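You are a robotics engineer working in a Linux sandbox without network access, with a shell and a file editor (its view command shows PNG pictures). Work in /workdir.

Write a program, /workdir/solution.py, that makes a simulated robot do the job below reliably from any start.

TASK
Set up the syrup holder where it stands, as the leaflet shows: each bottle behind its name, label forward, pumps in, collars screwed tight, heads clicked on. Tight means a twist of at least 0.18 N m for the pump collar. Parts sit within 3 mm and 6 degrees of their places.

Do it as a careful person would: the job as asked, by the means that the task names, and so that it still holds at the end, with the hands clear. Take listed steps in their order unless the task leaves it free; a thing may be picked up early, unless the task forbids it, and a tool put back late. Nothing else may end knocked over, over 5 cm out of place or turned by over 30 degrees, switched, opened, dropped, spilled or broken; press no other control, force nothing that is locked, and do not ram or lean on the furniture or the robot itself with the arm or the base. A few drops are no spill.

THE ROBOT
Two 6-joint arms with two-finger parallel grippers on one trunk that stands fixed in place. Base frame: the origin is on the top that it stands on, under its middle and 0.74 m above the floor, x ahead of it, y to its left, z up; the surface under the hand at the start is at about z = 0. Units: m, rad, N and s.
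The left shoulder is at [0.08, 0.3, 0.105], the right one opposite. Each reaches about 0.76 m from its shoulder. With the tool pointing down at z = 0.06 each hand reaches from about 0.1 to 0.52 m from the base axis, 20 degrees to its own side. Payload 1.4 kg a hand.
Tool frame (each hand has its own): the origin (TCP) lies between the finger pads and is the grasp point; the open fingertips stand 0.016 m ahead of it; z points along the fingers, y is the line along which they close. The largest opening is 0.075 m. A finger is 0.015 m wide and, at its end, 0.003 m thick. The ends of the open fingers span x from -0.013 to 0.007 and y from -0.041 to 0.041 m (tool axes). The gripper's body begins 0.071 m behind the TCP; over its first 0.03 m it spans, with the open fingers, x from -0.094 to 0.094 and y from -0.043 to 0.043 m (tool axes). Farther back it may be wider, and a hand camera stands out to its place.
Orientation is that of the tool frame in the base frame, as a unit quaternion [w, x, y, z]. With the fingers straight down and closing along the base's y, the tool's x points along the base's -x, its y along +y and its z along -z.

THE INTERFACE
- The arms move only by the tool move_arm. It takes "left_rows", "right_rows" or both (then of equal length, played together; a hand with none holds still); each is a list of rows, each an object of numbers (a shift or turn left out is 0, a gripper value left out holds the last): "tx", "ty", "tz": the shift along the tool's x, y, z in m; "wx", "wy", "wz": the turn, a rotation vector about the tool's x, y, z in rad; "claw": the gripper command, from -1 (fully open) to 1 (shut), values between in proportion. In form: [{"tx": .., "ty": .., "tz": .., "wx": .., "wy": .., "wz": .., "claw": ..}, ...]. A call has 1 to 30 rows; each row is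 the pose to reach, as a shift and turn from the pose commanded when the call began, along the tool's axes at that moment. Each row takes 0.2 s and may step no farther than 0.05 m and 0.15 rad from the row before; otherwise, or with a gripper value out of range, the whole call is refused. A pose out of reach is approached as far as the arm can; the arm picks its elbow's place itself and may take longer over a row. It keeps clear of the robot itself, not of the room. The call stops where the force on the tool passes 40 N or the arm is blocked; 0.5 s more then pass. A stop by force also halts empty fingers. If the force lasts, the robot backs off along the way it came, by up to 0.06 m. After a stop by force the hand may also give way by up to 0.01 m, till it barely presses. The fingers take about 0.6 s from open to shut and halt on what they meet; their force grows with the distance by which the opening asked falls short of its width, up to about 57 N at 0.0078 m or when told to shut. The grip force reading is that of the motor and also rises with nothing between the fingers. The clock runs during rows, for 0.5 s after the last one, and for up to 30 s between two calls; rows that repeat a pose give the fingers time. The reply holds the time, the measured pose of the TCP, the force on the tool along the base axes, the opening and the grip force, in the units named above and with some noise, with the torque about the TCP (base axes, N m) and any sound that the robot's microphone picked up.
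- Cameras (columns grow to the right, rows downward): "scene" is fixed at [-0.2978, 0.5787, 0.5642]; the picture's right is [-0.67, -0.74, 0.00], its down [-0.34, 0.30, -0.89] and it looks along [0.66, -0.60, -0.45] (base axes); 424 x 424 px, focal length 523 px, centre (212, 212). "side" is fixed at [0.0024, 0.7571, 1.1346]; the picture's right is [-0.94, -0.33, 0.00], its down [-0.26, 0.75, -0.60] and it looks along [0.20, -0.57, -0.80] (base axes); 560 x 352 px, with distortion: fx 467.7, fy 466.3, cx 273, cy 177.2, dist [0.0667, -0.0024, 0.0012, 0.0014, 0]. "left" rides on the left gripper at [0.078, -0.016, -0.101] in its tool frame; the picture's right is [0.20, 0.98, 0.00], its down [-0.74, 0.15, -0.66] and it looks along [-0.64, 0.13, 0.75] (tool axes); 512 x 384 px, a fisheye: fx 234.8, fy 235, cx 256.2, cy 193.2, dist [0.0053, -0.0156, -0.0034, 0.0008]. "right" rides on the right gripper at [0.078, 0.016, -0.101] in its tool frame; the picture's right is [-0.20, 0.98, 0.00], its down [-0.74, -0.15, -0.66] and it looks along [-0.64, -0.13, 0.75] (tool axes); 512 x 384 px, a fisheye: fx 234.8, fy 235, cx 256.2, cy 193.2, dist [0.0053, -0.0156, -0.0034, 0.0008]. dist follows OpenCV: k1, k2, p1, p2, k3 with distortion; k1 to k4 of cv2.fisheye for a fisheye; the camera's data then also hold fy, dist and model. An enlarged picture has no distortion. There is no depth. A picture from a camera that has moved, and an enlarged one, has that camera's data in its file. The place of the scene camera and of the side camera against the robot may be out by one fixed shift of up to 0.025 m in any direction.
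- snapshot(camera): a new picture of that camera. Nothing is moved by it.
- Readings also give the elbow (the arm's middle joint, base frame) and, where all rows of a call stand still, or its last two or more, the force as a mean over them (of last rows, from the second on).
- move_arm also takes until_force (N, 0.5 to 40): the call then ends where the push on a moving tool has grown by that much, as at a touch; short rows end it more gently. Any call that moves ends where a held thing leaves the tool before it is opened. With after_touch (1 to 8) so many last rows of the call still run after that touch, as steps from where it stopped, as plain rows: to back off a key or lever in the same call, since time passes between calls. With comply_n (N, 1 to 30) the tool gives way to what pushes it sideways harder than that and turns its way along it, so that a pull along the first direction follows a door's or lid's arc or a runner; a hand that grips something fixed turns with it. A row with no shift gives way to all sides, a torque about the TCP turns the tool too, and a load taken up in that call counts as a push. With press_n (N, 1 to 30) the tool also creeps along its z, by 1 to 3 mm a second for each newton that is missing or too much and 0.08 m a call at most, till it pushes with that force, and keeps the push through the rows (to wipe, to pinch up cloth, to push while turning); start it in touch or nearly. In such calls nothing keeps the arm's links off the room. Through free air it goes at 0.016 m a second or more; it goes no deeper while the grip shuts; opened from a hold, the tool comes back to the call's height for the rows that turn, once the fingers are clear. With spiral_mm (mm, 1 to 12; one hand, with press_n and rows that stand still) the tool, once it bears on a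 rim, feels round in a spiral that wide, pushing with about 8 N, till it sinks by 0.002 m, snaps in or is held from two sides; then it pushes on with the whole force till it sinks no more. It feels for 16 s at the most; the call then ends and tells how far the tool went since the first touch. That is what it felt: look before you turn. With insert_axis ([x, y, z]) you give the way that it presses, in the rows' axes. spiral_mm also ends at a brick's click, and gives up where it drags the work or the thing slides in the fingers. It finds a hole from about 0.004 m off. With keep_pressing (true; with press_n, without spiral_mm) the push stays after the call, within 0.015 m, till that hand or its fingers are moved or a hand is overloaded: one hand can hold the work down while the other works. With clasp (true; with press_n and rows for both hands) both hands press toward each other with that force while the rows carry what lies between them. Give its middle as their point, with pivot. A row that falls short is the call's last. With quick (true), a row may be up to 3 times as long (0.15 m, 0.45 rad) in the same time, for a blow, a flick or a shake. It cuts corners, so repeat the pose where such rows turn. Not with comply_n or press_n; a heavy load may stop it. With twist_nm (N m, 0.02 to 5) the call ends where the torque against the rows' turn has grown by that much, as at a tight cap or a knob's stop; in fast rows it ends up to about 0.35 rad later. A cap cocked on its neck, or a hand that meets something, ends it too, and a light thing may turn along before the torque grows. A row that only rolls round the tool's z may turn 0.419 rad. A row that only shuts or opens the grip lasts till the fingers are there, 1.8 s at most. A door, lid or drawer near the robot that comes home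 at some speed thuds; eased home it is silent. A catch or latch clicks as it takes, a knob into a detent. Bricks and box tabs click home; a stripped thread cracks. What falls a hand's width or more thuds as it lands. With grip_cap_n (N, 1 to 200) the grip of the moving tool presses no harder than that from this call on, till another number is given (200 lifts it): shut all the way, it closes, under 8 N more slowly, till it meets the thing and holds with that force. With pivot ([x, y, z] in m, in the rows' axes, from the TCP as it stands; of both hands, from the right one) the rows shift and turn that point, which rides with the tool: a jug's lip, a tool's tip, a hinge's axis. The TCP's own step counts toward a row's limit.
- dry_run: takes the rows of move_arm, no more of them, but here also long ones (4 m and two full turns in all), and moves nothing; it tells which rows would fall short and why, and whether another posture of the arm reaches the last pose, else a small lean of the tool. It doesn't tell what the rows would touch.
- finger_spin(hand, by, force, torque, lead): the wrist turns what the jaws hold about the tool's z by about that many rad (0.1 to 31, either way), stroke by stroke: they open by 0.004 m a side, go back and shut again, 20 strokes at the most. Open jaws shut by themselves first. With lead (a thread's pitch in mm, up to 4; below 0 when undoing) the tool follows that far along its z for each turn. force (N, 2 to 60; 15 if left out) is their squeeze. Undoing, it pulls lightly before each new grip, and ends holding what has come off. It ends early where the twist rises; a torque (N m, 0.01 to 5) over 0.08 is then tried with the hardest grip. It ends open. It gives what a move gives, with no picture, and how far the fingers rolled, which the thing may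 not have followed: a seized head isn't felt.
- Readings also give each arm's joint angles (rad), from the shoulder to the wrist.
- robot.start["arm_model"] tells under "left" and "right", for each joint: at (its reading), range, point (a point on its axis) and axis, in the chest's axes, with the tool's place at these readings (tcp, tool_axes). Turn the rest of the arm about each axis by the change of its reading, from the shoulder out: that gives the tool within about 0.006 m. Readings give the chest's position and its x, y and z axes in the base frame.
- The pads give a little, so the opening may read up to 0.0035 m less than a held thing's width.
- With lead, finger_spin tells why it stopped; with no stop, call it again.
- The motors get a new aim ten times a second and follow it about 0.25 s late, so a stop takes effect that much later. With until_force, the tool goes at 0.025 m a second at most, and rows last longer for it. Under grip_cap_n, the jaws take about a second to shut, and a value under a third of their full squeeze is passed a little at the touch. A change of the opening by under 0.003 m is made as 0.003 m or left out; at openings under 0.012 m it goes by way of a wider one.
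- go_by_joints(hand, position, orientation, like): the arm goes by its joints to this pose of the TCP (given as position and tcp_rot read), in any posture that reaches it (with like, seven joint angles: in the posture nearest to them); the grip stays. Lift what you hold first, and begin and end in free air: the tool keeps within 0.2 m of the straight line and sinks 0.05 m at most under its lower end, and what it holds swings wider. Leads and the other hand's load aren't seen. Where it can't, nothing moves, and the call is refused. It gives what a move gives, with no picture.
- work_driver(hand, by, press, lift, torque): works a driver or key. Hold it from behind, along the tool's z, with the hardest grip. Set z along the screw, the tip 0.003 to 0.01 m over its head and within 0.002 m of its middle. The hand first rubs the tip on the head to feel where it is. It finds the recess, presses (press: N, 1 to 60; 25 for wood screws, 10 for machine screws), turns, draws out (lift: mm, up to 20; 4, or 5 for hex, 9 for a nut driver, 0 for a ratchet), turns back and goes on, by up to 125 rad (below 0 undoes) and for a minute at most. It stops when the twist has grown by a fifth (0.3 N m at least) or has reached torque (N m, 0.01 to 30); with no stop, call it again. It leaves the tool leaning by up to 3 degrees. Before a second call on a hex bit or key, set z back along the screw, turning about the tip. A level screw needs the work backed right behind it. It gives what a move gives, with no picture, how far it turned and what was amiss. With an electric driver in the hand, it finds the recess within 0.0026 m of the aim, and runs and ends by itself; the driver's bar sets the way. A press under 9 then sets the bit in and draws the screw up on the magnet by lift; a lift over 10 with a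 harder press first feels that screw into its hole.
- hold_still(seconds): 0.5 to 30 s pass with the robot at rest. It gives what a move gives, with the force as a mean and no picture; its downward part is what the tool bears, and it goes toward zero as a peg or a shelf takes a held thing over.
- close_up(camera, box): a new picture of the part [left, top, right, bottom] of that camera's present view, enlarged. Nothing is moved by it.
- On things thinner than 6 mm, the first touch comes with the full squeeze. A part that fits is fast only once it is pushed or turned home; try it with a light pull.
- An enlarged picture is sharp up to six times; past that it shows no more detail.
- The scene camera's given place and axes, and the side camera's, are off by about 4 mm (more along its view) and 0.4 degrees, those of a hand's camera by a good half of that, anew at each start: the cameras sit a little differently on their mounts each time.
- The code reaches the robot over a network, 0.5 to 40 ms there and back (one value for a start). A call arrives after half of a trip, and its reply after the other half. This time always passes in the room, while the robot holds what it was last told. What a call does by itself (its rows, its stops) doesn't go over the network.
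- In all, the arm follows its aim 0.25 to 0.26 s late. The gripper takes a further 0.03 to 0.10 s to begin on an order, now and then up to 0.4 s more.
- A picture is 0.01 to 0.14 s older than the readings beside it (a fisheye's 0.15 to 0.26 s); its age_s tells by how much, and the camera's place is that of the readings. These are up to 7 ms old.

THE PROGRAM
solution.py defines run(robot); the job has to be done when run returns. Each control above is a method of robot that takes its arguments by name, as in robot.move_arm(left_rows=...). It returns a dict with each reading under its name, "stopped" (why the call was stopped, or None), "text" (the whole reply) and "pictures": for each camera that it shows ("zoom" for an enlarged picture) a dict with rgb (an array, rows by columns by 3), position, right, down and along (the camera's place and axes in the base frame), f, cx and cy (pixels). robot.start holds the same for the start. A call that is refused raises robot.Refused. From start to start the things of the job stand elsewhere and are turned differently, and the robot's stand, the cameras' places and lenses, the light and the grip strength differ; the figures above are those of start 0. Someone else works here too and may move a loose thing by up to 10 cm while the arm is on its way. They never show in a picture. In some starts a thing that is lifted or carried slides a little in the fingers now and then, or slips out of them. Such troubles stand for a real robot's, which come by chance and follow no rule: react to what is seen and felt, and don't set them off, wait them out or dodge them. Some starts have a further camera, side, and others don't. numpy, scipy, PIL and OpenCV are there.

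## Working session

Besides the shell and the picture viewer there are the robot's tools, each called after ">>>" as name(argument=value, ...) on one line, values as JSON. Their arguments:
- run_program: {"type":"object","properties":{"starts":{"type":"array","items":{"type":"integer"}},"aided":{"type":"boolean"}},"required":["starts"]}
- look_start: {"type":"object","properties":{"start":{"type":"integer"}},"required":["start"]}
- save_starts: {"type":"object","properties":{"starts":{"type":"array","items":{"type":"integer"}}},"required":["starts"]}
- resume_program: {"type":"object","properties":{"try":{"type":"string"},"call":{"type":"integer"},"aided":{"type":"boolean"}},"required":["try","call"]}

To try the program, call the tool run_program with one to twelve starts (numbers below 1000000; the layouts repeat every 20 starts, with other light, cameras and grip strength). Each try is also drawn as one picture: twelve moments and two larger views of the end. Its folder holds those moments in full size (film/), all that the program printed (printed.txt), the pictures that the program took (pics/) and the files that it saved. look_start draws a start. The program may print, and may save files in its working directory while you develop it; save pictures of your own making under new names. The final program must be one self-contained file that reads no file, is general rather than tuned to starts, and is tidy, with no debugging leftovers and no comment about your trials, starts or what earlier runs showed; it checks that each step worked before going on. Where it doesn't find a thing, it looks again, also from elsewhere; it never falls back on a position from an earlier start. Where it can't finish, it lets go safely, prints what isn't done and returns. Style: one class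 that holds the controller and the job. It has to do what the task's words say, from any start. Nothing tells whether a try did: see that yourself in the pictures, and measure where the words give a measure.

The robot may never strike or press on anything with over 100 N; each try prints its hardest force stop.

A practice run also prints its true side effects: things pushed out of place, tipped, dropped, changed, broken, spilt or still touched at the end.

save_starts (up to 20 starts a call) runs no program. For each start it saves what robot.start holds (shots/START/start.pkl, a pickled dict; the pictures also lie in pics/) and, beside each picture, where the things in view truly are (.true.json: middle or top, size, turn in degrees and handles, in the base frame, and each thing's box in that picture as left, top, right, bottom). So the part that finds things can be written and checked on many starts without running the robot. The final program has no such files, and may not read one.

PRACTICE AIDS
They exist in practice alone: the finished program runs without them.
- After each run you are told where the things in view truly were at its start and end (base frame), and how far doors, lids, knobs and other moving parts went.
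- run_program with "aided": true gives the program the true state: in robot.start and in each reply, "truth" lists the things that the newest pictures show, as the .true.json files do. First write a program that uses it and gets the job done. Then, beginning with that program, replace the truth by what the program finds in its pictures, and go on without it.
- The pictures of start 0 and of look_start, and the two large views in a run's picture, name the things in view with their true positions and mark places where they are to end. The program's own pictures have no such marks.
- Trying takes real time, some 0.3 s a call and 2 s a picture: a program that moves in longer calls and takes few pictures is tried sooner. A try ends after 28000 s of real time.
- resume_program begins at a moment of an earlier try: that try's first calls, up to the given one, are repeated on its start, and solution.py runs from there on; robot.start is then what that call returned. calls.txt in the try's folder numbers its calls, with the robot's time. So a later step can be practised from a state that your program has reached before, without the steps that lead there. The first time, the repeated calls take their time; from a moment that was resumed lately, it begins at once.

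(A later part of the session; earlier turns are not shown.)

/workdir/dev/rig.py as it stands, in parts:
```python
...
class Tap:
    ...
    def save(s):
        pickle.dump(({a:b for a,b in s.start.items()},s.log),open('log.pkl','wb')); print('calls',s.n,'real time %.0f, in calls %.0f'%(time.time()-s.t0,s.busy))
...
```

```bash
cd /workdir; sed -n 1,420p solution.py
```

```text
"""Sets up the syrup holder: bottles in, pumps in, collars tight, heads on."""
import itertools
from types import SimpleNamespace as Record

import cv2
import numpy as np
from scipy.ndimage import gaussian_filter1d
from scipy.spatial import ConvexHull, cKDTree
from scipy.spatial.transform import Rotation

MM, DEG = 0.001, np.pi / 180
X, Y, Z = np.eye(3)
OTHER = {"left": "right", "right": "left"}
SIDE = {"left": 1, "right": -1}


# ---------------------------------------------------------------- poses

def frame(position=(0, 0, 0), turn=(0, 0, 0)):
    """4 x 4 poses from positions and rotation vectors."""
    position, turn = np.broadcast_arrays(np.array(position, float), np.array(turn, float))
    pose = np.tile(np.eye(4), position.shape[:-1] + (1, 1))
    pose[..., :3, :3] = Rotation.from_rotvec(turn.reshape(-1, 3).copy()).as_matrix().reshape(pose[..., :3, :3].shape)
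    pose[..., :3, 3] = position
    return pose


def about(axis, angle):
    return frame(turn=np.multiply.outer(angle, axis))


def rotvec(pose):
    return Rotation.from_matrix(pose[..., :3, :3].reshape(-1, 3, 3)).as_rotvec().reshape(pose.shape[:-2] + (3,))


def inverse(pose):
    return np.linalg.inv(pose)


def carried(pose, points):
    """The points of a body that has this pose (or each of these poses)."""
    return points @ np.swapaxes(pose[..., :3, :3], -1, -2) + pose[..., None, :3, 3]


def nudged(pose, step):
    """Shifts a pose by step[:3] and turns it about its own origin by step[3:]."""
    step = np.asarray(step, float)
    moved = frame(turn=step[..., 3:]) @ pose
    moved[..., :3, 3] = pose[..., :3, 3] + step[..., :3]
    return moved


def between(start, end):
    """The step that nudges start to end."""
    return np.concatenate([end[..., :3, 3] - start[..., :3, 3], rotvec(end @ inverse(start))], -1)


def raised(pose, height):
    return frame(np.multiply.outer(height, Z)) @ pose


def backed(pose, distance):
    return pose @ frame(np.multiply.outer(distance, -Z))


def leaning(position, azimuth, tilt, roll=0.0):
    """A tool pose whose fingers point down, leaning toward the azimuth; without roll they close level."""
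    return frame(position) @ about(Z, azimuth) @ about(X, roll) @ about(Y, np.pi - np.asarray(tilt))


def cross(a, b):
    return a[..., (1, 2, 0)] * b[..., (2, 0, 1)] - a[..., (2, 0, 1)] * b[..., (1, 2, 0)]


def twists(pose, axes):
    """World twists (6 x 6) of shifts along these axes and of turns about them through the pose's origin."""
    twist = np.zeros((6, 6))
    twist[:3, :3] = twist[3:, 3:] = axes
    twist[:3, 3:] = cross(pose[:3, 3], axes.T).T
    return twist


def grid(xs, ys):
    return np.array([(x, y, 0) for y in ys for x in xs])


def unit(vectors):
    return vectors / np.sqrt(dot(vectors, vectors) + 1e-24)[..., None]


def dot(a, b):
    return np.einsum("...i,...i", a, b)


# ---------------------------------------------------------------- the arms

JOINT_AXES = (Z, Y, Y, Y, X, Z)
LINKS = np.array([(0.02, 0, 0), (0, 0, 0.264), (0, 0, 0.2523), (0, 0, 0.074), (0, 0, 0), (0.044, 0, 0.1663)])
JOINT_RANGE = np.array([(-2.0, -0.75, 0.2, -1.296, -1.4, -2.059), (2.0, 1.9, 2.6, 1.776, 1.4, 2.059)])
USUAL_JOINTS = np.array([0, 0.1, 1.3, 1.3, 0, 0])
JOINT_LAG = 0.15 * DEG  # by which friction keeps a joint behind its command
JOINT_STIFFNESS = np.array([80, 85, 70, 20, 14, 10])
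LINK_MASSES = np.array([0, 1.0, 0.9, 0.6, 0, 0.5])
# How far an arm may be from its readings: zero, play, sag and scale of each joint,
# then the foot's pose, the tool's pose, and a rest that changes with the posture.
ARM_DOUBT = np.r_[[1.8 * DEG] * 6, [0.25 * DEG] * 6, [0.2 * DEG] * 6, [0.3 * DEG] * 6, [3 * MM] * 3, [0.8 * DEG] * 3,
                  [2 * MM] * 3, [1 * DEG] * 3, [0.8 * MM] * 3, [0.2 * DEG] * 3]


def chain(foot, joints):
    """The frame at the end of each link; the last one is the tool."""
    frames = [foot]
    for k, (axis, link) in enumerate(zip(JOINT_AXES, LINKS)):
        frames.append(frames[-1] @ about(axis, joints[..., k]) @ frame(link))
    return np.stack(frames[1:], -3)


def joints_for(foot, tool):
    """Joint angles for tool poses; out of reach, the elbow comes out straight."""
    tool = inverse(foot) @ tool
    wrist = tool[..., :3, 3] - tool[..., :3, :3] @ LINKS[5]
    swing = np.arctan2(wrist[..., 1], wrist[..., 0])
    local = about(Z, -swing) @ tool
    pitch = np.arctan2(local[..., 0, 2], local[..., 2, 2]) % (2 * np.pi)
    out = np.hypot(wrist[..., 0], wrist[..., 1]) - LINKS[0, 0] - LINKS[3, 2] * np.sin(pitch)
    up = wrist[..., 2] - LINKS[3, 2] * np.cos(pitch)
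    upper, fore = LINKS[1:3, 2]
    elbow = np.arccos(np.clip((out ** 2 + up ** 2 - upper ** 2 - fore ** 2) / (2 * upper * fore), -1, 1))
    shoulder = np.arctan2(out, up) - np.arctan2(fore * np.sin(elbow), upper + fore * np.cos(elbow))
    return np.stack([swing, shoulder, elbow, pitch - shoulder - elbow, -np.arcsin(np.clip(local[..., 1, 2], -1, 1)),
                     np.arctan2(local[..., 1, 0], local[..., 1, 1])], -1)


def slack(joints):
    """The least angle by which any joint is inside its range. A nearly straight elbow has little reach to give."""
    inside = np.minimum(joints - JOINT_RANGE[0], JOINT_RANGE[1] - joints)
    bend = joints[..., 2] - JOINT_RANGE[0, 2]
    return np.minimum(inside.min(-1), np.maximum(bend / 3, bend - 0.14))


# ---------------------------------------------------------------- shapes
# A shape is a list of convex solids. A tint weighs log red, green and blue so that
# the sum is greater inside the solid's outline than outside; ANY takes any contrast.

DARK, LIGHT, ANY = (-0.33, -0.33, -0.33), (0.33, 0.33, 0.33), (0, 0, 0)
GREY, YELLOW = (-0.7, 0.1, 0.9), (0.6, 0.4, -1.0)
# Log red and log blue over green of each syrup, against grey; its name is printed in the same hue.
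FLAVOURS = {"vanilla": (0.09, -0.21), "caramel": (0.11, -0.035), "mint": (-0.14, -0.15)}


def marks(a, b, face, back, outward, tint):
    """Sample points of an edge: place, direction, the two faces' normals, the way out, the tint."""
    length = np.linalg.norm(b - a)
    count = max(1, round(length / np.clip(length / 12, 3 * MM, 12 * MM)))
    return np.array([[a + (b - a) * (k + 0.5) / count, (b - a) / length, face, back, outward, tint]
                     for k in range(count)], float)


def solid(corners, tint=None, opaque=True):
    """A convex solid from its corners in mm; with a tint, its outline is looked for."""
    corners = np.array(corners, float) * MM
    hull = ConvexHull(corners)
    normals, edges, skin = hull.equations[:, :3], [np.zeros((0, 6, 3))], []
    radius = np.linalg.norm(corners - corners.mean(0), axis=1).max()
    for i, triangle in enumerate(hull.simplices):
        a, b, c = corners[triangle]
        n = int(np.ceil(max(map(np.linalg.norm, (b - a, c - b, a - c))) / max(8 * MM, radius / 4)))
        skin += [a + (b - a) * u / n + (c - a) * v / n for u in range(n + 1) for v in range(n + 1 - u)]
        for k, j in enumerate(hull.neighbors[i]):
            if tint and j > i and normals[i] @ normals[j] < 0.999:
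                edges.append(marks(*corners[np.delete(triangle, k)], normals[i], normals[j],
                                   normals[i] + normals[j], tint))
    return Record(planes=np.unique(hull.equations.round(6), axis=0), corners=corners, edges=np.concatenate(edges),
                  middle=corners.mean(0), radius=radius, skin=np.array(skin), tint=tint, opaque=opaque)


def patch(corners, normal, tint):
    """A flat, convex patch of colour that shows from one side."""
    corners = np.array(corners, float) * MM
    edges = [marks(a, b, normal, 0 * normal, unit(a + b - 2 * corners.mean(0)), tint)
             for a, b in zip(corners, np.roll(corners, 1, 0))]
    return Record(planes=None, edges=np.concatenate(edges), tint=tint)


def rim(corners, tint):
    """The near edges of a level face, where it meets the sides below it."""
    edges = patch(corners, Z, tint).edges
    edges[:, 3] = -unit(cross(edges[:, 1], Z) * dot(cross(edges[:, 1], Z), edges[:, 4])[:, None])
    return Record(planes=None, edges=edges)


def ring(radius, z, half=0):
    """Corners of a level circle, or of a square with corners of that radius."""
    angles = (np.arange(24) + 0.5) * np.pi / 12
    way = np.c_[np.cos(angles), np.sin(angles)]
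    return np.c_[1.004 * radius * way + max(half - radius, 0) * np.sign(way), np.full(24, z)]


def lathed(*stations):
    return np.vstack([ring(*station) for station in stations])


def block(xs, ys, zs):
    return [(x, y, z) for x in xs for y in ys for z in zs]


def plate(x, ys, zs):
    return [(x, ys[0], zs[0]), (x, ys[1], zs[0]), (x, ys[1], zs[1]), (x, ys[0], zs[1])]


def shape(*parts):
    solids = [part for part in parts if part.planes is not None]
    skin = np.vstack([part.corners for part in solids] + [part.skin for part in solids])
    cells = np.where(np.arange(len(skin)) < sum(len(part.corners) for part in solids), 4 * MM, 8 * MM)
    _, sparse = np.unique(np.c_[np.round(skin / cells[:, None]), cells], axis=0, return_index=True)
    return Record(solids=solids, edges=np.concatenate([part.edges for part in parts]), skin=skin[sparse])


POCKETS = (75 * MM, 0.0, -75 * MM)
BOARD_TOP, POCKET_FLOOR, HOLDER_TOP, BOTTLE_TOP = 8 * MM, 8 * MM, 34 * MM, 130 * MM
COLLAR_SEAT, THREAD_LENGTH, THREAD_TURN = 118.5 * MM, 7 * MM, 720 * DEG
STEM_TOP, HEAD_DEPTH = 41 * MM, 12 * MM
TIGHT = 0.3  # N m; the job asks for 0.18, and the torque is only roughly known
RACK_HOLES = [(90 * MM, y * MM, 126 * MM) for y in (-62, -127, -192)]
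BOARD = shape(solid(block((-145, 145), (-230, 230), (-8, 0)), opaque=False),
              patch([(-145, -230, 0), (145, -230, 0), (145, 230, 0), (-145, 230, 0)], Z, GREY))
RACK = shape(solid(block((68, 112), (-224, -30), (118, 126))), solid(block((68, 112), (-224, -216), (0, 118))),
             solid(block((68, 112), (-38, -30), (0, 118))))
LEAFLET_ROOM = shape(solid(block((160, 400), (-700, -90), (-8, 280)), opaque=False))
SHOULDERS = shape(*[solid(lathed((104, 0), (104, 186)) + (80, side * 300, 0)) for side in (1, -1)])  # for the cameras
ROOM = shape(*[solid(lathed((64, 0), (64, 160)) + (80, side * 300, 0), opaque=False) for side in (1, -1)],
             *[solid(block((-100, 700), (side * 520, side * 900), (0, 200)), opaque=False) for side in (1, -1)],
             solid(lathed((70, 0), (70, 700)), opaque=False))
HOLDER = shape(solid(block((-36, 36), (-113, 113), (4, 34)), DARK),
               *[patch(ring(0, 34.4, 27.5)[::6] + (0, y / MM, 0), Z, DARK) for y in POCKETS],
               *[patch(plate(-36.4, (y / MM - 31.4, y / MM + 31.4), (12, 29.6)), -X, LIGHT) for y in POCKETS])
LABEL = patch(plate(-26.4, (-20, 20), (41, 80.9)), -X, LIGHT)
BOTTLE = shape(solid(lathed((5, 2, 24.3), (5, 96, 24.3)), ANY), rim(ring(5, 96, 24.3), LIGHT),
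               solid(lathed((6, 0, 26), (6, 96, 26), (10, 102, 23.5), (13.7, 112)), opaque=False),
               solid(lathed((13.7, 112), (13.7, 130)), opaque=False))
LABELLED_BOTTLE = Record(solids=BOTTLE.solids, skin=BOTTLE.skin, edges=np.concatenate([BOTTLE.edges, LABEL.edges]))
PUMP = shape(solid(lathed((3, -121), (3, -46)), ANY), solid(lathed((3, -46), (7.4, -40), (7.4, 0)), ANY),
             solid(lathed((13.6, 0), (13.6, 2.7)), ANY), solid(lathed((7.9, 2.7), (7.9, 19.5), (6.3, 21)), DARK),
             solid(lathed((4.5, 21), (4.5, 41)), ANY), patch(ring(4.2, 41.1), Z, LIGHT))
COLLAR = shape(solid(lathed((18.3, 0), (18.3, 14), (17.6, 18)), YELLOW), patch(ring(8.7, 18.1), Z, DARK))
HEAD = shape(solid(lathed((12, 0), (12, 11)), DARK), solid(lathed((14, 11.5), (14, 19.5), (12.3, 22)), DARK),
             solid([(x, y, z + 17) for x in (-13, -39) for y, z, _ in ring(3.4, 0)[::2]], DARK),
             solid([(x + 0.85 * u, y, z - 0.53 * u) for x, z in ((-37, 16.5), (-41.7, 9.3))
                    for u, y, _ in ring(3.4, 0)[::2]], DARK))
# Sections of a finger from its tip: z, the x of its back, the y of its inner and outer face.
FINGER_SECTIONS = ((16, -4.6, 0, 2.8), (-11, -28, 0.8, 7.6), (-34, -49, 2.3, 17))
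FINGERS = {side: shape(*[solid([(x, side * y, z) for z, back, *ys in pair for x in (7, back) for y in ys], DARK)
                         for pair in zip(FINGER_SECTIONS, FINGER_SECTIONS[1:])],
                       solid(np.multiply(block((7, -94), (5, 25), (-62, -52)) + block((7, -49), (3, 17), (-34,))
                                         + [(-94, 7, -40), (-94, 22, -40), (-33, 5, -13)], (1, side, 1))))
           for side in (1, -1)}
PALM = shape(solid(block((-94, 8), (-55, 55), (-88, -56))), solid(lathed((31, -88), (31, -200)) - (44, 0, 0)))
CAMERA = shape(solid(block((-13, 13), (-13, 13), (-26, -1))))
STALK = shape(solid(block((-20, -19), (-7, 7), (-135, -118)) + block((82, 83), (-20, 20), (-120, -106)), opaque=False))
FOREARM = MM * lathed(*[(40, z) for z in range(-280, 41, 40)])[::3]
PINCH = frame((-2 * MM, 0, 11 * MM))  # the point between the pads that goes on a thing's axis
# For each kind: the radius where it is held and the height of that place; the tool's tilts and the best of them;
# how far off its turn may be when first found; what arriving turned is worth; its play in its seat (mm and degrees);
# and the stages in which it goes there (mm): the height over the seat, the point of its axis that leads,
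# and how well that has to be lined up.
GRIPS = {"bottle": Record(radius=13.7 * MM, height=122 * MM, tilts=np.arange(-6, 43, 8), tilt=26, turn=15, turned=0,
                          play=(1, 1, 0.2, 0.1, 0.1, 2), stages=((34, 0, 1), (14, 0, 9)), lift=46 * MM, mass=0.35),
         "pump": Record(radius=7.9 * MM, height=16.5 * MM, tilts=np.arange(30, 49, 6), tilt=39, turn=0, turned=1,
                        play=(0.8, 0.8, 0.3, 0.5, 0.5, 0), lift=133 * MM, mass=0,
                        stages=((128, -121, 3), (105, 0, 30), (52, -40, 1.5), (14, 0, 1))),
         "collar": Record(radius=18.3 * MM, height=11.5 * MM, tilts=np.arange(-16, 34, 7), tilt=19, turn=0, turned=1,
                          play=(0.7, 0.7, 1.5, 2, 2, 0), stages=((43, 0, 1.5), (11, 3, 0.7)), lift=57 * MM, mass=0),
         "head": Record(radius=14 * MM, height=15 * MM, tilts=np.arange(-9, 48, 7), tilt=19, turn=15, turned=0.3,
                        play=(1, 1, 0.5, 0.5, 0.5, 3), stages=((5, 0, 1.2),), lift=18 * MM, mass=0)}
AZIMUTHS = np.arange(36) * 10 * DEG
STANDOFF = 40 * MM  # from which the fingers go straight toward a thing
BERTH = 40 * MM  # the least room between the two arms
EMPTY, COLLAR_OPENING, WIDEST = 3 * MM, 49 * MM, 75 * MM  # openings of the fingers
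# Where the left hand sees the table, and where it rests (x, y, z, azimuth, tilt); the right hand's are mirrored.
VIEWPOINTS = ((0.21, 0.22, 0.225, -45, 28), (0.34, 0.25, 0.225, -55, 30), (0.225, 0.10, 0.235, -20, 34))
REST = (0.27, 0.33, 0.225, -20, 36)


def moved(edges, pose):
    return np.hstack([carried(pose, edges[:, :1]), edges[:, 1:5] @ pose[:3, :3].T, edges[:, 5:]])


def showing(edges, eye):
    """Which edge points lie on an outline as seen from the eye (or each eye), in the shape's frame."""
    front = eye @ edges[:, 2].T - dot(edges[:, 2], edges[:, 0])
    back = eye @ edges[:, 3].T - dot(edges[:, 3], edges[:, 0])
    grazing = 0.2 * np.linalg.norm(eye - edges[:, 0].mean(0), axis=-1, keepdims=True) * ~edges[:, 3].any(1)
    return (front > grazing) != (back > 0)


def pierces(part, starts, ends, margins):
    """Which segments, given in the solid's frame, pass within their margins of it."""
    a, b = (points @ part.planes[:, :3].T + part.planes[:, 3] - margins[:, None] for points in (starts, ends))
    crossing = a / np.where(a == b, 1e-12, a - b)
    enters = np.where(a > 0, np.where(b > 0, 2, crossing), 0).max(1)
    return enters < np.where((a <= 0) & (b > 0), crossing, 1).min(1)


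def gaps(points, things):
    """For each row of points, the least distance to any of these things, up to 0.05 m."""
    least = np.full(len(points), 0.05)
    low, high = points.min(1) - 0.05, points.max(1) + 0.05
    for thing in things:
        for part in thing.shape.solids:
            corners = carried(thing.world, part.corners)
            rows = np.nonzero(((corners.max(0) > low) & (corners.min(0) < high)).all(1))[0]
            near = (points[rows] > corners.min(0) - 0.05) & (points[rows] < corners.max(0) + 0.05)
            which, k = np.nonzero(near.all(2))
            local = carried(inverse(thing.world), points[rows[which], k])
            np.minimum.at(least, rows[which], (local @ part.planes[:, :3].T + part.planes[:, 3]).max(1))
    return least


# ---------------------------------------------------------------- pictures

def pixels(view, points):
    """Where points in the camera's frame show; pixel centres lie at whole numbers."""
    x, y, z = np.moveaxis(points, -1, 0)
    if view.fisheye is None:
        scale = 1 / np.maximum(z, 1e-3)
    else:
        radius = np.hypot(x, y) + 1e-9
        angle = np.minimum(np.arctan2(radius, z), 1.5)
        scale = angle * np.polyval(np.array([*view.fisheye[::-1], 1], angle.dtype), angle * angle) / radius
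    return np.stack([x * scale, y * scale], -1) * view.focal + view.centre


def framed(view, at, border=4):
    size = np.array(view.image.shape[1::-1])
    inside = ((at > border) & (at < size - border)).all(-1)
    if view.fisheye is not None:
        inside &= dot(at - size / 2, at - size / 2) < (size[0] / 2 - border - 4) ** 2
    return inside


def colours(view, at):
    """Log colours at these pixels."""
    flat = np.resize(np.clip(at, -9, 999).astype(np.float32), (at.size // 1024 + 1, 512, 2))
    found = cv2.remap(view.image, flat, None, cv2.INTER_LINEAR, borderMode=cv2.BORDER_REPLICATE)
    return found.reshape(-1, 3)[:at.size // 2].reshape(at.shape[:-1] + (3,))


def hues(colour):
    return colour[..., ::2] - colour[..., 1:2]


def tinted(change, tint):
    """How strongly a change of log colour is the one that the tint expects."""
    return np.where(tint.any(-1), dot(change, tint), np.abs(change).mean(-1))


def nearest_edges(view, at, normal, tint, window):
    """Offset along each normal of the best edge within its window, and that edge's strength."""
    reach = int(window.max()) + 4
    steps = np.arange(-reach, reach + 1.0)
    line = at[:, None] + steps[:, None] * normal[:, None]
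    aside = normal[:, None, ::-1] * (1.5, -1.5)
    profile = (colours(view, line - aside) + colours(view, line) + colours(view, line + aside)) / 3
    slope = tinted(-gaussian_filter1d(profile, 0.9, axis=1, order=1, mode="nearest"), tint[:, None])
    before, peak, after = slope[:, :-2], slope[:, 1:-1], slope[:, 2:]
    offset = steps[1:-1] + np.clip(0.5 * (before - after) / np.minimum(before - 2 * peak + after, -1e-9), -1, 1)
    valid = (peak > before) & (peak >= after) & (abs(offset) < window[:, None]) & framed(view, line[:, 1:-1], 1)
    best = np.argmax(valid * np.maximum(peak, 0) ** 0.7 * np.exp(-(offset / window[:, None]) ** 2), axis=1)
    rows = np.arange(len(at))
    return offset[rows, best], (peak * valid)[rows, best]


def contrast(view, edges, poses, reach):
    """For each pose of a shape, the mean contrast across its outline, and the share of that which is in sight."""
    local = inverse(view.pose) @ poses
    which, k = np.nonzero(showing(edges, inverse(local)[:, :3, 3]))
    vectors = np.dstack([edges[:, (0, 1, 4)], np.tile((1, 0, 0), (len(edges), 1))]).reshape(-1, 4)
    turned = np.float32(local[:, :3] @ vectors.T)
    point, along, outward = np.moveaxis(turned.reshape(len(poses), 3, -1, 3)[which, :, k], -1, 0)
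    across = unit(cross(along, point))
    across *= float(reach) * np.sign(dot(across, outward))[:, None]
    inner, outer = pixels(view, point - across), pixels(view, point + across)
    seen = framed(view, inner) & framed(view, outer)
    seen[seen] = ~view.covered[tuple(outer[seen].astype(int).T[::-1])]
    change = colours(view, inner[seen]) - colours(view, outer[seen])
    value = np.tanh(tinted(change, edges[k[seen], 5]) / 0.4) - 0.05
    sums = [np.bincount(which[seen], weights, len(poses)) for weights in (value, None)]
    return sums / (np.bincount(which, None, len(poses)) + 3)


class SyrupStation:
    """The controller and the job.

    One Kalman filter holds the errors of both arms, the mounts of the hand cameras and the poses of
    all parts, each relative to what it stands on, sits in or is held by. Outlines in the hand cameras'
    pictures correct it, and all moves are planned for where the fingers truly are.
    """

    def __init__(self, robot):
        self.robot = robot
        self.random = np.random.default_rng(0)
        self.cov = np.zeros((0, 0))
        self.things, self.arms = [], {}
        start = robot.start
        for hand in OTHER:
            points = np.array(start["arm_model"][hand]["point"]) + start["chest position"]
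            self.arms[hand] = Record(hand=hand, foot=frame((*points[0, :2], points[1, 2])), joints=USUAL_JOINTS,
                                     play=np.zeros(6), load=0.0, error=0 * ARM_DOUBT, at=self.slots(ARM_DOUBT),
                                     parent=None, held=None, aim=None, shelf=None, fingers={})
        self.note(start)
        for hand, arm in self.arms.items():
            picture = start["pictures"][hand]
            axes = Rotation.from_matrix(np.transpose([picture[key] for key in ("right", "down", "along")]))
            mount = inverse(arm.read) @ frame(picture["position"], axes.as_rotvec())
            arm.camera = self.add("camera", CAMERA, arm, mount, (2.5, 2.5, 2.5, 0.25, 0.25, 0.25))
            arm.fingers = {side: self.add("finger", FINGERS[side], arm) for side in FINGERS}
            arm.parts = [arm.camera, self.add("palm", PALM, arm), self.add("stalk", STALK, arm), *arm.fingers.values()]
        self.add("room", ROOM, None)
        self.board = self.add("board", BOARD, None, frame((0.33, 0, BOARD_TOP)), (50, 70, 1, 0.1, 0.1, 8))
        self.holder = self.add("holder", HOLDER, self.board, np.eye(4), (50, 50, 0.3, 0.1, 0.1, 5))
```

```bash
cd /workdir; sed -n 1140,1400p solution.py
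```

```text
        self.look(arm, self.middle(thing), 0.55 * np.ptp(thing.shape.skin, axis=0).max() + 0.02)
        return thing.seen > 12 and thing.match > 0.4

    def approach(self, arm, thing, grasp, back, tolerance):
        """Brings the open fingers toward a thing, looking and correcting until they are lined up."""
        for tries in range(7):
            self.move(arm, [backed(frame(thing.world[:3, 3]) @ grasp, back)], speed=0.05)
            if not self.inspect(arm, thing):
                raise RuntimeError(f"the {thing.name} is not where it was")
            off = between(arm.world, backed(frame(thing.world[:3, 3]) @ grasp, back))
            if np.linalg.norm(off * (1, 1, 0.6, 0.03, 0.03, 0.03)) < tolerance * (1 + 0.15 * tries):
                return
        raise RuntimeError(f"the fingers do not get round the {thing.name}")

    def take(self, plan):
        """Shuts the fingers on a thing, with the other hand watching where it is to go."""
        arm, thing, grip = plan.arm, plan.thing, GRIPS[plan.thing.kind]
        grasp = inverse(frame(thing.world[:3, 3])) @ thing.world @ plan.grasp
        ends = np.array([thing.world, plan.goal]) @ plan.grasp
        self.tried.append(ends[0])
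        self.go(arm, backed(ends[0], STANDOFF), self.opening(thing))
        spots = plan.goal[:3, 3] - 8 * MM * Z, *self.middle(thing, plan.goal) + np.outer((0.5, 1.1), grip.lift * Z)
        self.watch(self.arms[OTHER[arm.hand]], spots, [*raised(ends, grip.lift), *ends])
        self.look(arm)
        if thing.parent is self.board:
            self.loosen(thing, (1, 1, 0, 0, 0, grip.turn / 4))
        if not self.inspect(arm, thing) or self.disturbed and not self.troubles:
            self.tried.pop()
            raise RuntimeError("something has been moved")
        self.approach(arm, thing, grasp, 15 * MM, 4 * MM)
        self.approach(arm, thing, grasp, 0, 2 * MM)
        self.grip(arm, 0)
        if not self.gripping(arm, thing):
            raise RuntimeError(f"the fingers missed the {thing.name}")

    def gripping(self, arm, thing):
        return abs(arm.width - 2 * GRIPS[thing.kind].radius + 1.5 * MM) < 4 * MM

    def pick(self, plan):
        arm, thing, grip = plan.arm, plan.thing, GRIPS[plan.thing.kind]
        self.take(plan)
        arm.held, arm.shelf, arm.load = thing, Record(parent=thing.parent, pose=thing.pose), grip.mass
        self.hold(arm, thing, (1, 0.3, 1, 1.5, 1.5, 1.5))
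        self.move(arm, [raised(arm.world, grip.lift + 0.01 * grip.mass)], speed=0.06)
        self.check_hold(arm)

    def check_hold(self, arm):
        """Sees how the held thing sits in the fingers now."""
        thing = arm.held
        self.loosen(thing, (0.7, 0.2, 0.7, 0.5, 2, 0.5))
        if arm.width < EMPTY:
            raise RuntimeError(f"the {thing.name} slipped out")
        if not self.inspect(arm, thing) and thing.seen > 12:
            self.hold(arm, thing, (5, 0.5, 5, 4, 15, 4))
            if not self.inspect(arm, thing):
                raise RuntimeError(f"the {thing.name} sits askew in the fingers")

    def holding_at(self, arm, pose):
        """The tool's pose that has the held thing at this pose."""
        return pose @ inverse(arm.held.pose)

    def sight(self, arm, goal, lead=0.0):
        """How far the point of the held thing's axis that leads is from its goal, as both cameras see it."""
        thing = arm.held
        if arm.width < EMPTY:
            raise RuntimeError(f"the {thing.name} slipped out")
        self.loosen(thing, (0.2, 0.1, 0.2, 0.1, 0.4, 0.2))
        thing.trust = 1
        for eye in (arm, self.arms[OTHER[arm.hand]]):
            self.look(eye, self.middle(thing), 0.5 * np.ptp(thing.shape.skin, axis=0).max() + 0.03)
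            thing.trust = min(thing.trust, thing.match if thing.seen > 20 else 1)
        return carried(inverse(goal()) @ thing.world, lead * Z[None])[0] - lead * Z

    def lower(self, arm, goal, height, lead, tolerance):
        """Brings the held thing to a height over its goal and lines it up; tells whether that worked."""
        for tries in range(7):
            self.move(arm, [self.holding_at(arm, raised(goal(), height))], speed=0.04)
            off = self.sight(arm, goal, lead)
            if off[2] > height + 9 * MM:
                self.press(arm, 0)
                return False
            if np.hypot(*off[:2]) < tolerance * (1 + 0.15 * tries):
                return True
        return False

    def bring(self, arm, goal, stages):
        """Carries the held thing over its goal and lets it down by stages; tells whether it got to the last."""
        self.go(arm, self.holding_at(arm, raised(goal(), GRIPS[arm.held.kind].lift)))
        for eye in self.arms.values():
            self.look(eye)
        if self.disturbed and not self.troubles:
            raise RuntimeError("something has been moved")
        self.check_hold(arm)
        return all(self.lower(arm, goal, *stage) for stage in stages)

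    def offers(self, arm, goal, stages=None):
        """Lines the held thing up just over its goal, again and again; every third time it begins from above."""
        ready, stages = False, MM * np.array(stages or GRIPS[arm.held.kind].stages)
        for tries in range(6):
            ready = self.lower(arm, goal, *stages[-1]) if ready and tries % 3 else self.bring(arm, goal, stages)
            if ready:
                yield

    def spiral(self, arm, goal, radii, depth, speed):
        """Leads the held thing three times round its goal, aimed this much below it."""
        ring = about(Z, np.linspace(0, 6 * np.pi, len(radii)))[:, :3, 0] * radii[:, None]
        self.move(arm, self.holding_at(arm, goal() @ frame(ring - np.outer(depth, Z))), speed=speed)

    def deliver(self, arm, goal, stages=None):
        """Lets the held thing down until it rests at its goal, wriggling it in if it catches."""
        depth, wriggle = 2 * MM + 0.008 * arm.load, 2.5 * MM * np.sin(np.linspace(0, np.pi, 28))
        for _ in self.offers(arm, goal, stages):
            self.spiral(arm, goal, np.zeros(1), depth, 0.03)
            height = self.sight(arm, goal)[2]
            if height > 4 * MM:
                self.press(arm, 0)
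                self.spiral(arm, goal, wriggle, depth - height * (1 - np.linspace(0, 1, 28) ** 3), 0.007)
                height = self.sight(arm, goal)[2]
            if height <= 4 * MM:
                return
            self.press(arm, 0)
        raise RuntimeError(f"the {arm.held.name} does not go into its place")

    def release(self, arm, parent, pose):
        """Lets go of the held thing, which is at this pose in a parent's frame, and backs off."""
        thing = arm.held
        self.grip(arm, self.opening(thing))
        arm.held, arm.load = None, 0.0
        self.attach(thing, parent, pose, GRIPS[thing.kind].play)
        self.back_off(arm)
        return thing

    def confirm(self, arm, thing):
        """Checks that a thing sits where it was put; if not, it counts as loose."""
        if not any(self.inspect(eye, thing) for eye in (arm, self.arms[OTHER[arm.hand]])):
            self.attach(thing, self.board, inverse(self.board.world) @ thing.world, (4, 4, 5, 6, 6, 0))
            if not self.inspect(arm, thing):
                self.lose(thing)
            raise RuntimeError(f"the {thing.name} does not sit where it was put")

    def set_down(self, arm, shelf):
        """Leaves the held thing at a pose on the board or in the rack."""
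        self.deliver(arm, lambda: shelf.parent.world @ shelf.pose, None if arm.held.kind == "pump" else [(12, 0, 5)])
        off = between(shelf.pose, inverse(shelf.parent.world) @ arm.held.world) * (1, 1, 0, 0, 0, 1)
        self.confirm(arm, self.release(arm, shelf.parent, nudged(shelf.pose, off * (shelf.parent is self.board))))

    # ------------------------------------------------------------ the job

    def near(self, arm, viewpoint):
        """A free pose near a viewpoint; after a trouble, a somewhat different one each time."""
        strays = self.random.uniform((-0.04, -0.02, 0, -15, -4), (0.03, 0.08, 0.05, 15, 8), (40, 5))
        x, y, z, azimuth, tilt = (viewpoint + strays * np.linspace(0.5 * (self.troubles > 0), 1, 40)[:, None]).T
        poses = leaning(np.c_[x, SIDE[arm.hand] * y, z], SIDE[arm.hand] * azimuth * DEG, tilt * DEG)
        room = np.minimum(self.room_for(arm, poses, WIDEST), 0.025)
        return poses[np.argmax(room - (self.reaches(arm, poses) < 0.07))]

    def rise(self):
        """Lifts both hands out from between whatever stands near them."""
        for arm in self.arms.values():
            x, y, _ = arm.world[:3, 3]
            self.move(arm, [leaning((x - 0.005, y, 0.155), 0, 8 * DEG), leaning((x - 0.03, y, 0.2), 0, 22 * DEG),
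                            self.near(arm, VIEWPOINTS[0])])

    def tour(self):
        """Looks over the table from several places, and gives up what does not show there; returns the views."""
        views, matches = [], []
        loose = [thing for thing in self.things if self.board in (thing, thing.parent) and thing.kind != "rack"]
        for arm in self.arms.values():
            for number in (0, 1, 2, 0) if self.board.lost else (1, 2, 0):
                self.go(arm, self.near(arm, VIEWPOINTS[number]), WIDEST)
                views.append(self.look(arm))
                matches.append([(thing.match, thing.seen * (thing.seen > 12)) for thing in loose])
                bottles = [self.middle(bottle) for bottle in self.bottles if not bottle.lost]
                for spot in (self.holder.world[:3, 3], np.mean(bottles, 0)) if bottles else ():
                    self.look(arm, spot, 0.13)
        for thing, (shares, seen) in zip(loose, np.transpose(matches, (1, 2, 0))):
            if seen.any() and np.average(shares, weights=seen) < (0.38 if thing.kind == "bottle" else 0.55):
                self.lose(thing)
        return [view for view in views if view.good]

    def survey(self):
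        """Finds what is lost, the board first, and goes round again until all has been seen in its place."""
        for _ in range(5):
            views = self.tour()
            if not views:
                for arm in self.arms.values():
                    self.cov[arm.at, arm.at] += np.diag(ARM_DOUBT ** 2) / 4
                self.lose(self.board)
                raise RuntimeError("the holder is not to be seen")
            lost = [thing for thing in (*self.collars, *self.bottles, *self.heads) if thing.lost]
            lost = [self.board] if self.board.lost else lost
            for thing in lost:
                self.find(thing, views)
            if all(thing.lost for thing in lost) and self.doubt(self.holder) < 2.5 * MM:
                break
        self.disturbed = False

    def fetch(self, things, seat):
        """Picks up the handiest of these things for a seat, first setting it down until it can be taken level.

        Returns the arm, and the seat turned to suit the grasp.
        """
        for stops in range(7):
            self.face_labels()
            loose = [thing for thing in things if thing.parent in (self.board, self.rack) and not thing.lost]
            direct = [plan for thing in loose if thing.shape is not BOTTLE for plan in self.plans(thing, seat())]
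            level = [plan for plan in direct if not plan.roll]
            detours = (plan for thing in loose if thing.kind != "pump" for stop in self.stopover(thing, seat())
                       for plan in self.plans(thing, stop))
            plan = next(detours, None) if not level or len(self.tried) == 3 and not stops else None
            if plan:
                self.pick(plan)
                self.set_down(plan.arm, Record(parent=self.board, pose=inverse(self.board.world) @ plan.goal))
            elif direct:
                plan = max(level or direct, key=lambda plan: plan.merit)
                spin = inverse(seat()) @ plan.goal
                self.pick(plan)
                return plan.arm, lambda: seat() @ spin
            else:
                break
        for thing in things:
            if thing.parent is self.board:
                self.lose(thing)
        raise RuntimeError(f"no {things[0].name} can be taken to its place")

    def put(self, things, parent, pose):
        """Puts one of these things at a pose in a parent's frame, and returns it."""
        arm, seat = self.fetch(things, lambda: parent.world @ pose)
        self.deliver(arm, seat)
        thing = self.release(arm, parent, pose)
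        self.confirm(arm, thing)
        return thing

    def put_bottle(self, place):
        self.put([place.bottle], self.holder, frame((0, place.y, POCKET_FLOOR)))

    def put_pump(self, place):
        place.pump = self.put(self.pumps, place.bottle, frame(BOTTLE_TOP * Z))

    def put_collar(self, place):
        self.unsettle(place.pump)
        place.collar = self.put(self.collars, place.bottle, frame((COLLAR_SEAT + THREAD_LENGTH) * Z))

    def sweep(self, collar):
        """The arm and the tool poses, relative to a collar's foot, of the best stroke for screwing it on."""
        strokes, azimuths = [], np.arange(180, -181, -10) * DEG
        for arm, tilt in itertools.product(self.arms.values(), (12, 16, 20, 26)):
            grasps = leaning(10.5 * MM * Z, azimuths, tilt * DEG) @ inverse(PINCH)
            tools = frame(collar.world[:3, 3]) @ grasps
            room = self.room_for(arm, tools, COLLAR_OPENING, but=(collar, collar.parent))
            free = (self.reaches(arm, tools) > 0.15) & (room > 6 * MM)
            for first in np.nonzero(free & (self.reaches(arm, backed(tools, STANDOFF)) > 0.05))[0]:
                count = np.argmin([*free[first:first + 14], False])
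                worth = count - tilt / 8 + 2 * self.reaches(arm, tools[first:first + count]).min()
                worth *= 1 - 0.15 * self.troubles * self.random.random()
                strokes.append(Record(worth=worth, arm=arm, grasps=grasps[first:first + count]))
        if not strokes:
            raise RuntimeError("no hand can turn the collar")
        return max(strokes, key=lambda stroke: stroke.worth)

    def screw(self, arm, collar, angle, sink, speed):
```

```bash
cd /workdir; sed -n 1400,1620p solution.py; grep -n -i "start [0-9]\|trial\|earlier run\|debug\|TODO\|tried" solution.py
```

```text
    def screw(self, arm, collar, angle, sink, speed):
        """Turns the gripped collar clockwise and follows it down; tells whether the twist stayed low."""
        centre, shares = frame(collar.world[:3, 3]), np.linspace(0, 1, int(angle / 0.17) + 2)[1:]
        poses = raised(centre @ about(Z, -angle * shares) @ inverse(centre) @ arm.world, -sink * np.sqrt(shares))
        return angle < 5 * DEG or self.move(arm, poses, speed=speed, twist_nm=TIGHT)

    def stroke(self, arm, place, angle):
        """Grips a collar, turns it and lets go; returns how far it went, and whether it twice stood the twist."""
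        collar = place.collar
        self.grip(arm, 0)
        if not self.gripping(arm, collar):
            raise RuntimeError("the fingers missed the collar")
        start, quick = arm.world, np.clip(THREAD_TURN - 30 * DEG - place.turned, 0, angle)
        easy = self.screw(arm, collar, quick, 4 * MM, 0.12) and self.screw(arm, collar, angle - quick, 1 * MM, 0.04)
        firm = not (easy or self.screw(arm, collar, 10 * DEG, 0, 0.03))
        turned = -rotvec(arm.world @ inverse(start))[2]
        place.turned += turned
        self.grip(arm, COLLAR_OPENING)
        height = COLLAR_SEAT + THREAD_LENGTH * max(0, 1 - place.turned / THREAD_TURN)
        self.attach(collar, place.bottle, frame(height * Z), GRIPS["collar"].play)
        self.unsettle(place.bottle)
        return turned, firm

    def tighten(self, place):
        collar = place.collar
        sweep = self.sweep(collar)
        arm, grasps = sweep.arm, sweep.grasps
        self.go(arm, backed(frame(collar.world[:3, 3]) @ grasps[0], STANDOFF), COLLAR_OPENING)
        self.watch(self.arms[OTHER[arm.hand]], [collar.world[:3, 3]], frame(collar.world[:3, 3]) @ grasps[::-3])
        self.inspect(arm, collar)
        self.approach(arm, collar, grasps[0], 15 * MM, 4 * MM)
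        for _ in range(4 + 90 // len(grasps)):
            self.approach(arm, collar, grasps[0], 0, 2.5 * MM)
            turned, firm = self.stroke(arm, place, (len(grasps) - 1) * 10 * DEG)
            self.move(arm, frame(collar.world[:3, 3]) @ grasps[:max(1, round(turned / (10 * DEG)))][::-1])
            down = self.inspect(arm, collar) and collar.pose[2, 3] < COLLAR_SEAT + 3 * MM
            if firm and down and place.turned > 0.85 * THREAD_TURN:
                return self.withdraw(arm)
        raise RuntimeError(f"the collar of the {place.bottle.name} does not come tight")

    def stem(self, place):
        """Where a head meets the top of a pump's stem, with its spout forward."""
        turn = rotvec(self.holder.world) + rotvec(place.bottle.pose) / 2
        return frame(carried(place.pump.world, STEM_TOP * Z[None])[0], turn * Z)

    def click(self, arm, place, seat):
        """Feels for the stem with the held head and, while it is seen to be on it, pushes; tells whether it clicked."""
        self.spiral(arm, seat, np.linspace(0, 1.6 * MM, 28), 4 * MM, 0.004)
        for force in (6, 19, 25, 31):
            self.press(arm, force)
            heard = "snap" in self.reply["text"]
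            self.loosen(place.bottle, (0.2, 0.2, 0, 0.6, 0.6, 0))
            *aside, depth = -self.sight(arm, seat)
            threaded = (1.6 * MM < depth < HEAD_DEPTH + 3 * MM and np.hypot(*aside) < 4 * MM
                        and arm.held.trust > 0.5 - 0.1 * self.troubles)
            home = heard or threaded and depth > HEAD_DEPTH - 1.5 * MM
            if home or not threaded:
                break
        self.press(arm, 0)
        return home

    def unsettle_all(self, place):
        for thing in (place.bottle, place.pump, place.collar):
            self.unsettle(thing)

    def put_head(self, place):
        arm, seat = self.fetch(self.heads, lambda: self.stem(place))
        self.unsettle_all(place)
        for _ in self.offers(arm, seat):
            if self.click(arm, place, seat):
                turn = rotvec(inverse(place.pump.world) @ arm.held.world) * Z
                place.head = self.release(arm, place.pump, frame((STEM_TOP - HEAD_DEPTH) * Z, turn))
                self.unsettle(place.bottle)
                self.inspect(arm, place.head)
                return
            self.unsettle_all(place)
        raise RuntimeError(f"the head does not click onto the pump of the {place.bottle.name}")

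    def spout_angle(self, place):
        """The turn that would bring a head's spout to the front."""
        return rotvec(inverse(place.head.world) @ self.stem(place))[2]

    def swivel(self, head, angle):
        """The best way to turn a head on its stem by this angle, or by as much of it as one grasp allows."""
        plans, turns = [], np.sign(angle) * np.arange(1, min(abs(angle) / AZIMUTHS[1], 9) + 1)
        for arm, roll, here in self.holds(head):
            free = self.merits(arm, head, head.world, roll=roll)
            kept = np.minimum.accumulate([here, *(np.roll(free, -int(turn), 0) for turn in turns)])[1:]
            merits = kept * (abs(turns) / len(turns))[:, None, None] ** 2
            k, azimuth, tilt = np.unravel_index(merits.argmax(), merits.shape)
            turn = np.sign(angle) * min(abs(angle), (k + 1) * AZIMUTHS[1])
            if merits.max() > 0:
                plans.append(Record(merit=merits.max(), arm=arm, thing=head, turn=turn, rest=turn - angle,
                                    goal=head.world @ about(Z, turn), grasp=self.grasps(head, roll)[azimuth, tilt]))
        if not plans:
            raise RuntimeError("no hand can turn the head")
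        return max(plans, key=lambda plan: plan.merit)

    def turn_spout(self, place):
        """Turns a head on its stem toward the front, and leaves it level."""
        head, plan = place.head, self.swivel(place.head, self.spout_angle(place))
        arm, shares = plan.arm, np.linspace(0, 1, int(abs(plan.turn) / 0.17) + 2)[1:]
        self.take(plan)
        goal = self.stem(place) @ about(Z, plan.rest)
        held, step = inverse(head.world) @ arm.world, between(head.world, goal) * (0, 0, 0, 1, 1, 1)
        self.move(arm, nudged(head.world, np.outer(shares, step)) @ held, speed=0.03 + 0.006 * len(shares))
        turn = rotvec(inverse(place.pump.world) @ arm.world @ inverse(held)) * Z
        self.grip(arm, self.opening(head))
        self.attach(head, place.pump, frame((STEM_TOP - HEAD_DEPTH) * Z, turn), GRIPS["head"].play)
        self.unsettle(place.bottle)
        self.back_off(arm)
        self.inspect(arm, head)

    def turn_head(self, place):
        """Brings a head round that could only be put on turned away."""
        for _ in range(5):
            if abs(self.spout_angle(place)) < 10 * DEG:
                return
            self.turn_spout(place)
        raise RuntimeError(f"the head of the {place.bottle.name} does not come round")

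    def aim_spouts(self):
        """Looks at the heads from both sides, and turns those whose spouts do not point forward."""
        places = [place for place in self.places if place.head]
        for _ in range(4):
            for place in places:
                self.loosen(place.head, (0.3, 0.3, 0, 0, 0, 3))
            for arm in self.arms.values():
                self.go(arm, self.near(arm, VIEWPOINTS[2]), WIDEST)
                self.look(arm)
                for place in places:
                    self.inspect(arm, place.head)
            askew = [place for place in places if abs(self.spout_angle(place)) > 2.5 * DEG]
            if not askew:
                return
            for place in askew:
                self.turn_spout(place)
        raise RuntimeError("the spouts do not stay forward")

    def free_hands(self):
        """Gets both hands out of where they are, and puts what they hold back where it came from."""
        for arm in self.arms.values():
            if arm.held and arm.width < EMPTY:
                thing, arm.held, arm.load = arm.held, None, 0.0
                if arm.shelf.parent is self.rack:  # a pump can only be taken up again from there
                    self.attach(thing, self.rack, arm.shelf.pose, GRIPS["pump"].play)
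                else:
                    self.lose(thing)
            if not arm.held and arm.width > EMPTY and self.reply[arm.hand + "_grip_force"] > 10:
                self.grip(arm, arm.width + 14 * MM)
            self.withdraw(arm)
        for arm in self.arms.values():
            if arm.held:
                self.set_down(arm, arm.shelf)

    def attempt(self, step, *places):
        """Tries a step a few times, after a trouble with free hands and a new look round; tells whether it worked."""
        self.tried, self.berth = [], BERTH
        for _ in range(6):
            try:
                if self.troubles or self.disturbed:
                    self.free_hands()
                    self.survey()
                step(*places)
                self.troubles = 0
                return True
            except (RuntimeError, ValueError, self.robot.Refused) as trouble:
                print(f"Trouble: {trouble}.")
                self.troubles = min(self.troubles + 1, 3)
        return False

    def begin(self):
        """Finds everything, and which bottle belongs behind which name."""
        if not self.troubles:
            self.rise()
            self.survey()
        if not self.names.any() or self.troubles < 3 and any(thing.lost for thing in self.things):
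            raise RuntimeError("not everything has been found")
        order = max(itertools.permutations(range(3)), key=lambda order: self.names[range(3), order].sum())
        for place, number in zip(self.places, order):
            place.bottle = self.bottles[number]

    def finish(self):
        """Looks at the parts once more, and takes both hands away."""
        for arm in self.arms.values():
            self.go(arm, self.near(arm, VIEWPOINTS[0]), WIDEST)
            self.look(arm)
        for place in self.places:
            for thing in (place.bottle, place.collar, place.head):
                if thing and all(not self.inspect(arm, thing) and thing.seen > 25 for arm in self.arms.values()):
                    print(f"Not confirmed by the last look: the {thing.kind} at the {place.bottle.name}'s place.")
        for arm in self.arms.values():
            self.go(arm, self.near(arm, REST))

    def let_go(self):
        """The last resort: lowers what is still held until it touches, and opens."""
        for arm in self.arms.values():
            if arm.held:
                self.move(arm, [raised(arm.world, -arm.held.world[2, 3])], speed=0.03, until_force=10)
                self.release(arm, self.board, inverse(self.board.world) @ arm.held.world)

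    def work(self):
        """Does the steps in their order. A bottle at which one fails is left, and the others are finished."""
        steps = (self.put_bottle, self.put_pump, self.put_collar, self.tighten, self.put_head, self.turn_head)
        names = ("bottle behind its name", "pump in", "collar on", "collar tight", "head clicked on", "spout forward")
        if self.attempt(self.begin):
            for numbers, way in (((0,), -1), ((1,), 1), ((2, 3), -1), ((4, 5), 1)):
                for place, number in itertools.product(self.places[::way], numbers):
                    if place.done == number and self.attempt(steps[number], place):
                        place.done += 1
            if not self.attempt(self.aim_spouts):
                print("Not confirmed: that all spouts point forward.")
        for place, side in zip(self.places, ("left", "middle", "right")):
            if names[place.done:]:
                print(f"Not done at the holder's {side} place: {', '.join(names[place.done:])}.")
        if not self.attempt(self.finish):
            self.let_go()


def run(robot):
    SyrupStation(robot).work()
432:        self.troubles, self.disturbed, self.tried, self.berth = 0, False, [], BERTH
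669:            tried = np.vstack([best, np.resize(best, (count, len(scatter)))
671:            scores = self.likeness(views, edges, nudged(pose, tried @ spread.T), max(reach * 0.62 ** stage, 2.5 * MM))
672:            best = tried[np.argsort(0.004 * dot(tried, tried) - scores)[:draws // 12]]
945:            for pose in self.tried:  # a grasp that has led to trouble, or one like it, is the last choice
1159:        self.tried.append(ends[0])
1167:            self.tried.pop()
1349:            plan = next(detours, None) if not level or len(self.tried) == 3 and not stops else None
1557:        self.tried, self.berth = [], BERTH
```

```bash
cd /workdir; python - <<'E'
from PIL import Image, ImageDraw
import glob,os
fs=[f for f in sorted(glob.glob('runs/046_start331/pics/*.png')) if 103<=int(os.path.basename(f)[:3])<=175]
fs=fs[:48]
W=8;s=200
im=Image.new('RGB',(W*s,((len(fs)+W-1)//W)*160))
for i,f in enumerate(fs):
    a=Image.open(f).convert('RGB');a.thumbnail((s,160));ImageDraw.Draw(a).text((2,2),os.path.basename(f)[:-4],fill='red')
    im.paste(a,((i%W)*s,(i//W)*160))
im.save('pics/slip331.png')
E
```

```text
(no output)
```

View /workdir/pics/slip331.png

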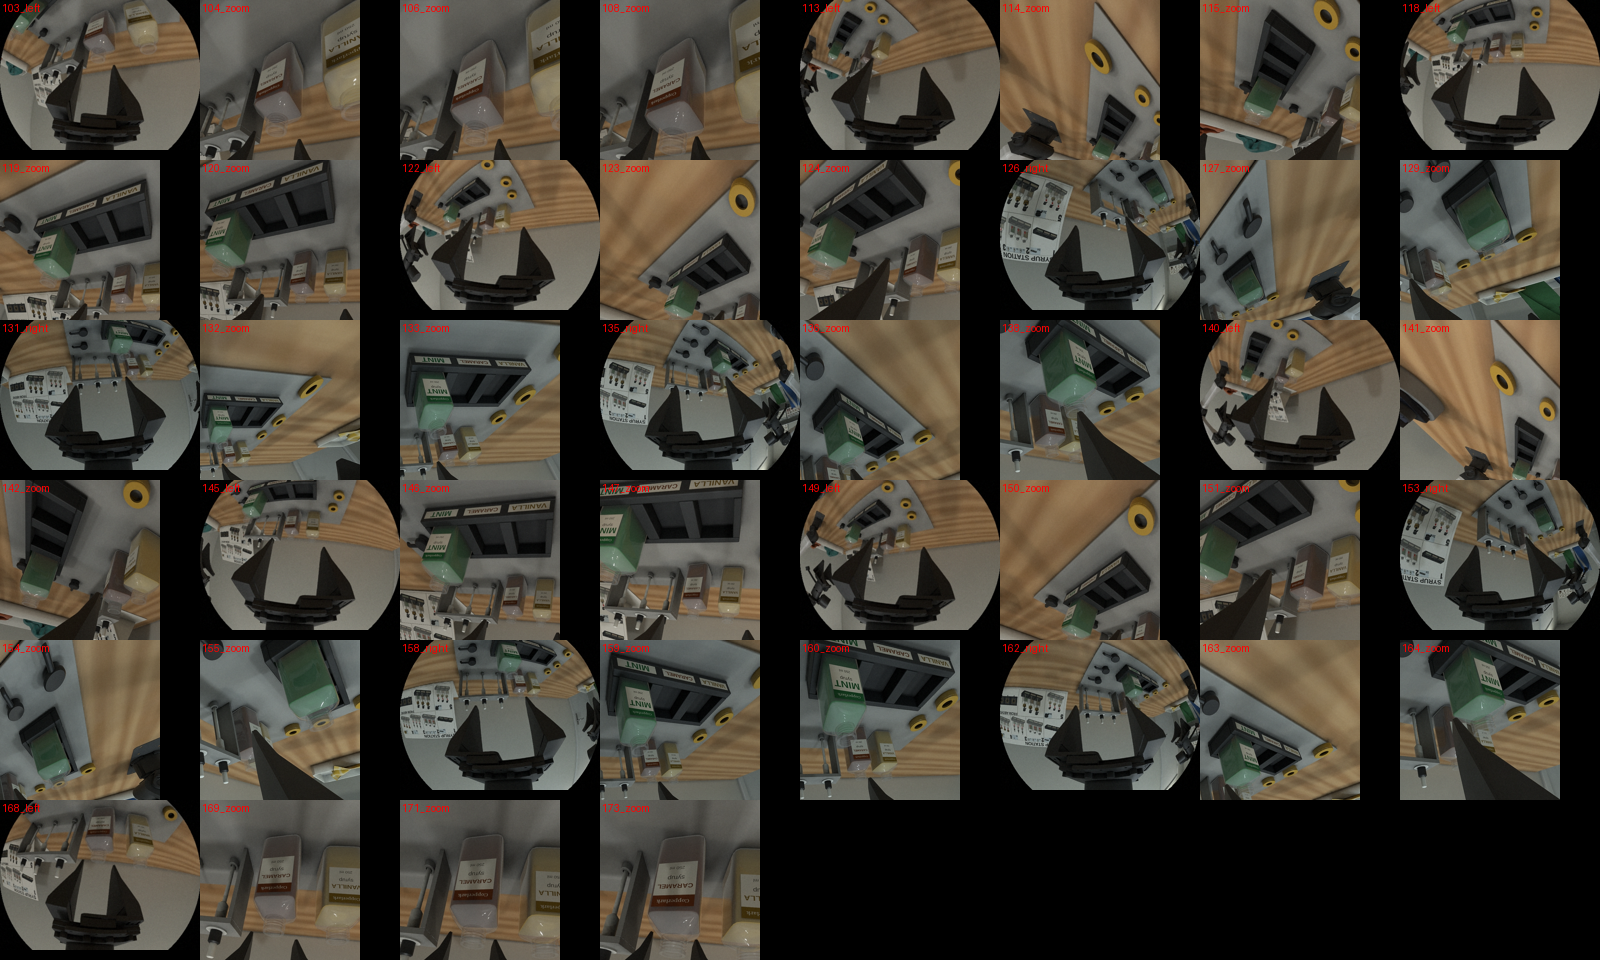

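```bash
cd /workdir; python - <<'E'
from PIL import Image, ImageDraw
import glob,os
fs=[f for f in sorted(glob.glob('runs/045_start329/pics/*.png')) if 100<=int(os.path.basename(f)[:3])<=260]
fs=[f for i,f in enumerate(fs) if 'zoom' in f][:64]
W=8;s=190
im=Image.new('RGB',(W*s,((len(fs)+W-1)//W)*s))
for i,f in enumerate(fs):
    a=Image.open(f).convert('RGB').rotate(180);a.thumbnail((s,s));ImageDraw.Draw(a).text((2,2),os.path.basename(f)[:-4],fill='red')
    im.paste(a,((i%W)*s,(i//W)*s))
im.save('pics/slip329.png')
E
cmp solution.py dev/syrup.py && cmp solution.py runs/046_start339/solution.py && echo final-is-tested
```

```text
final-is-tested
```

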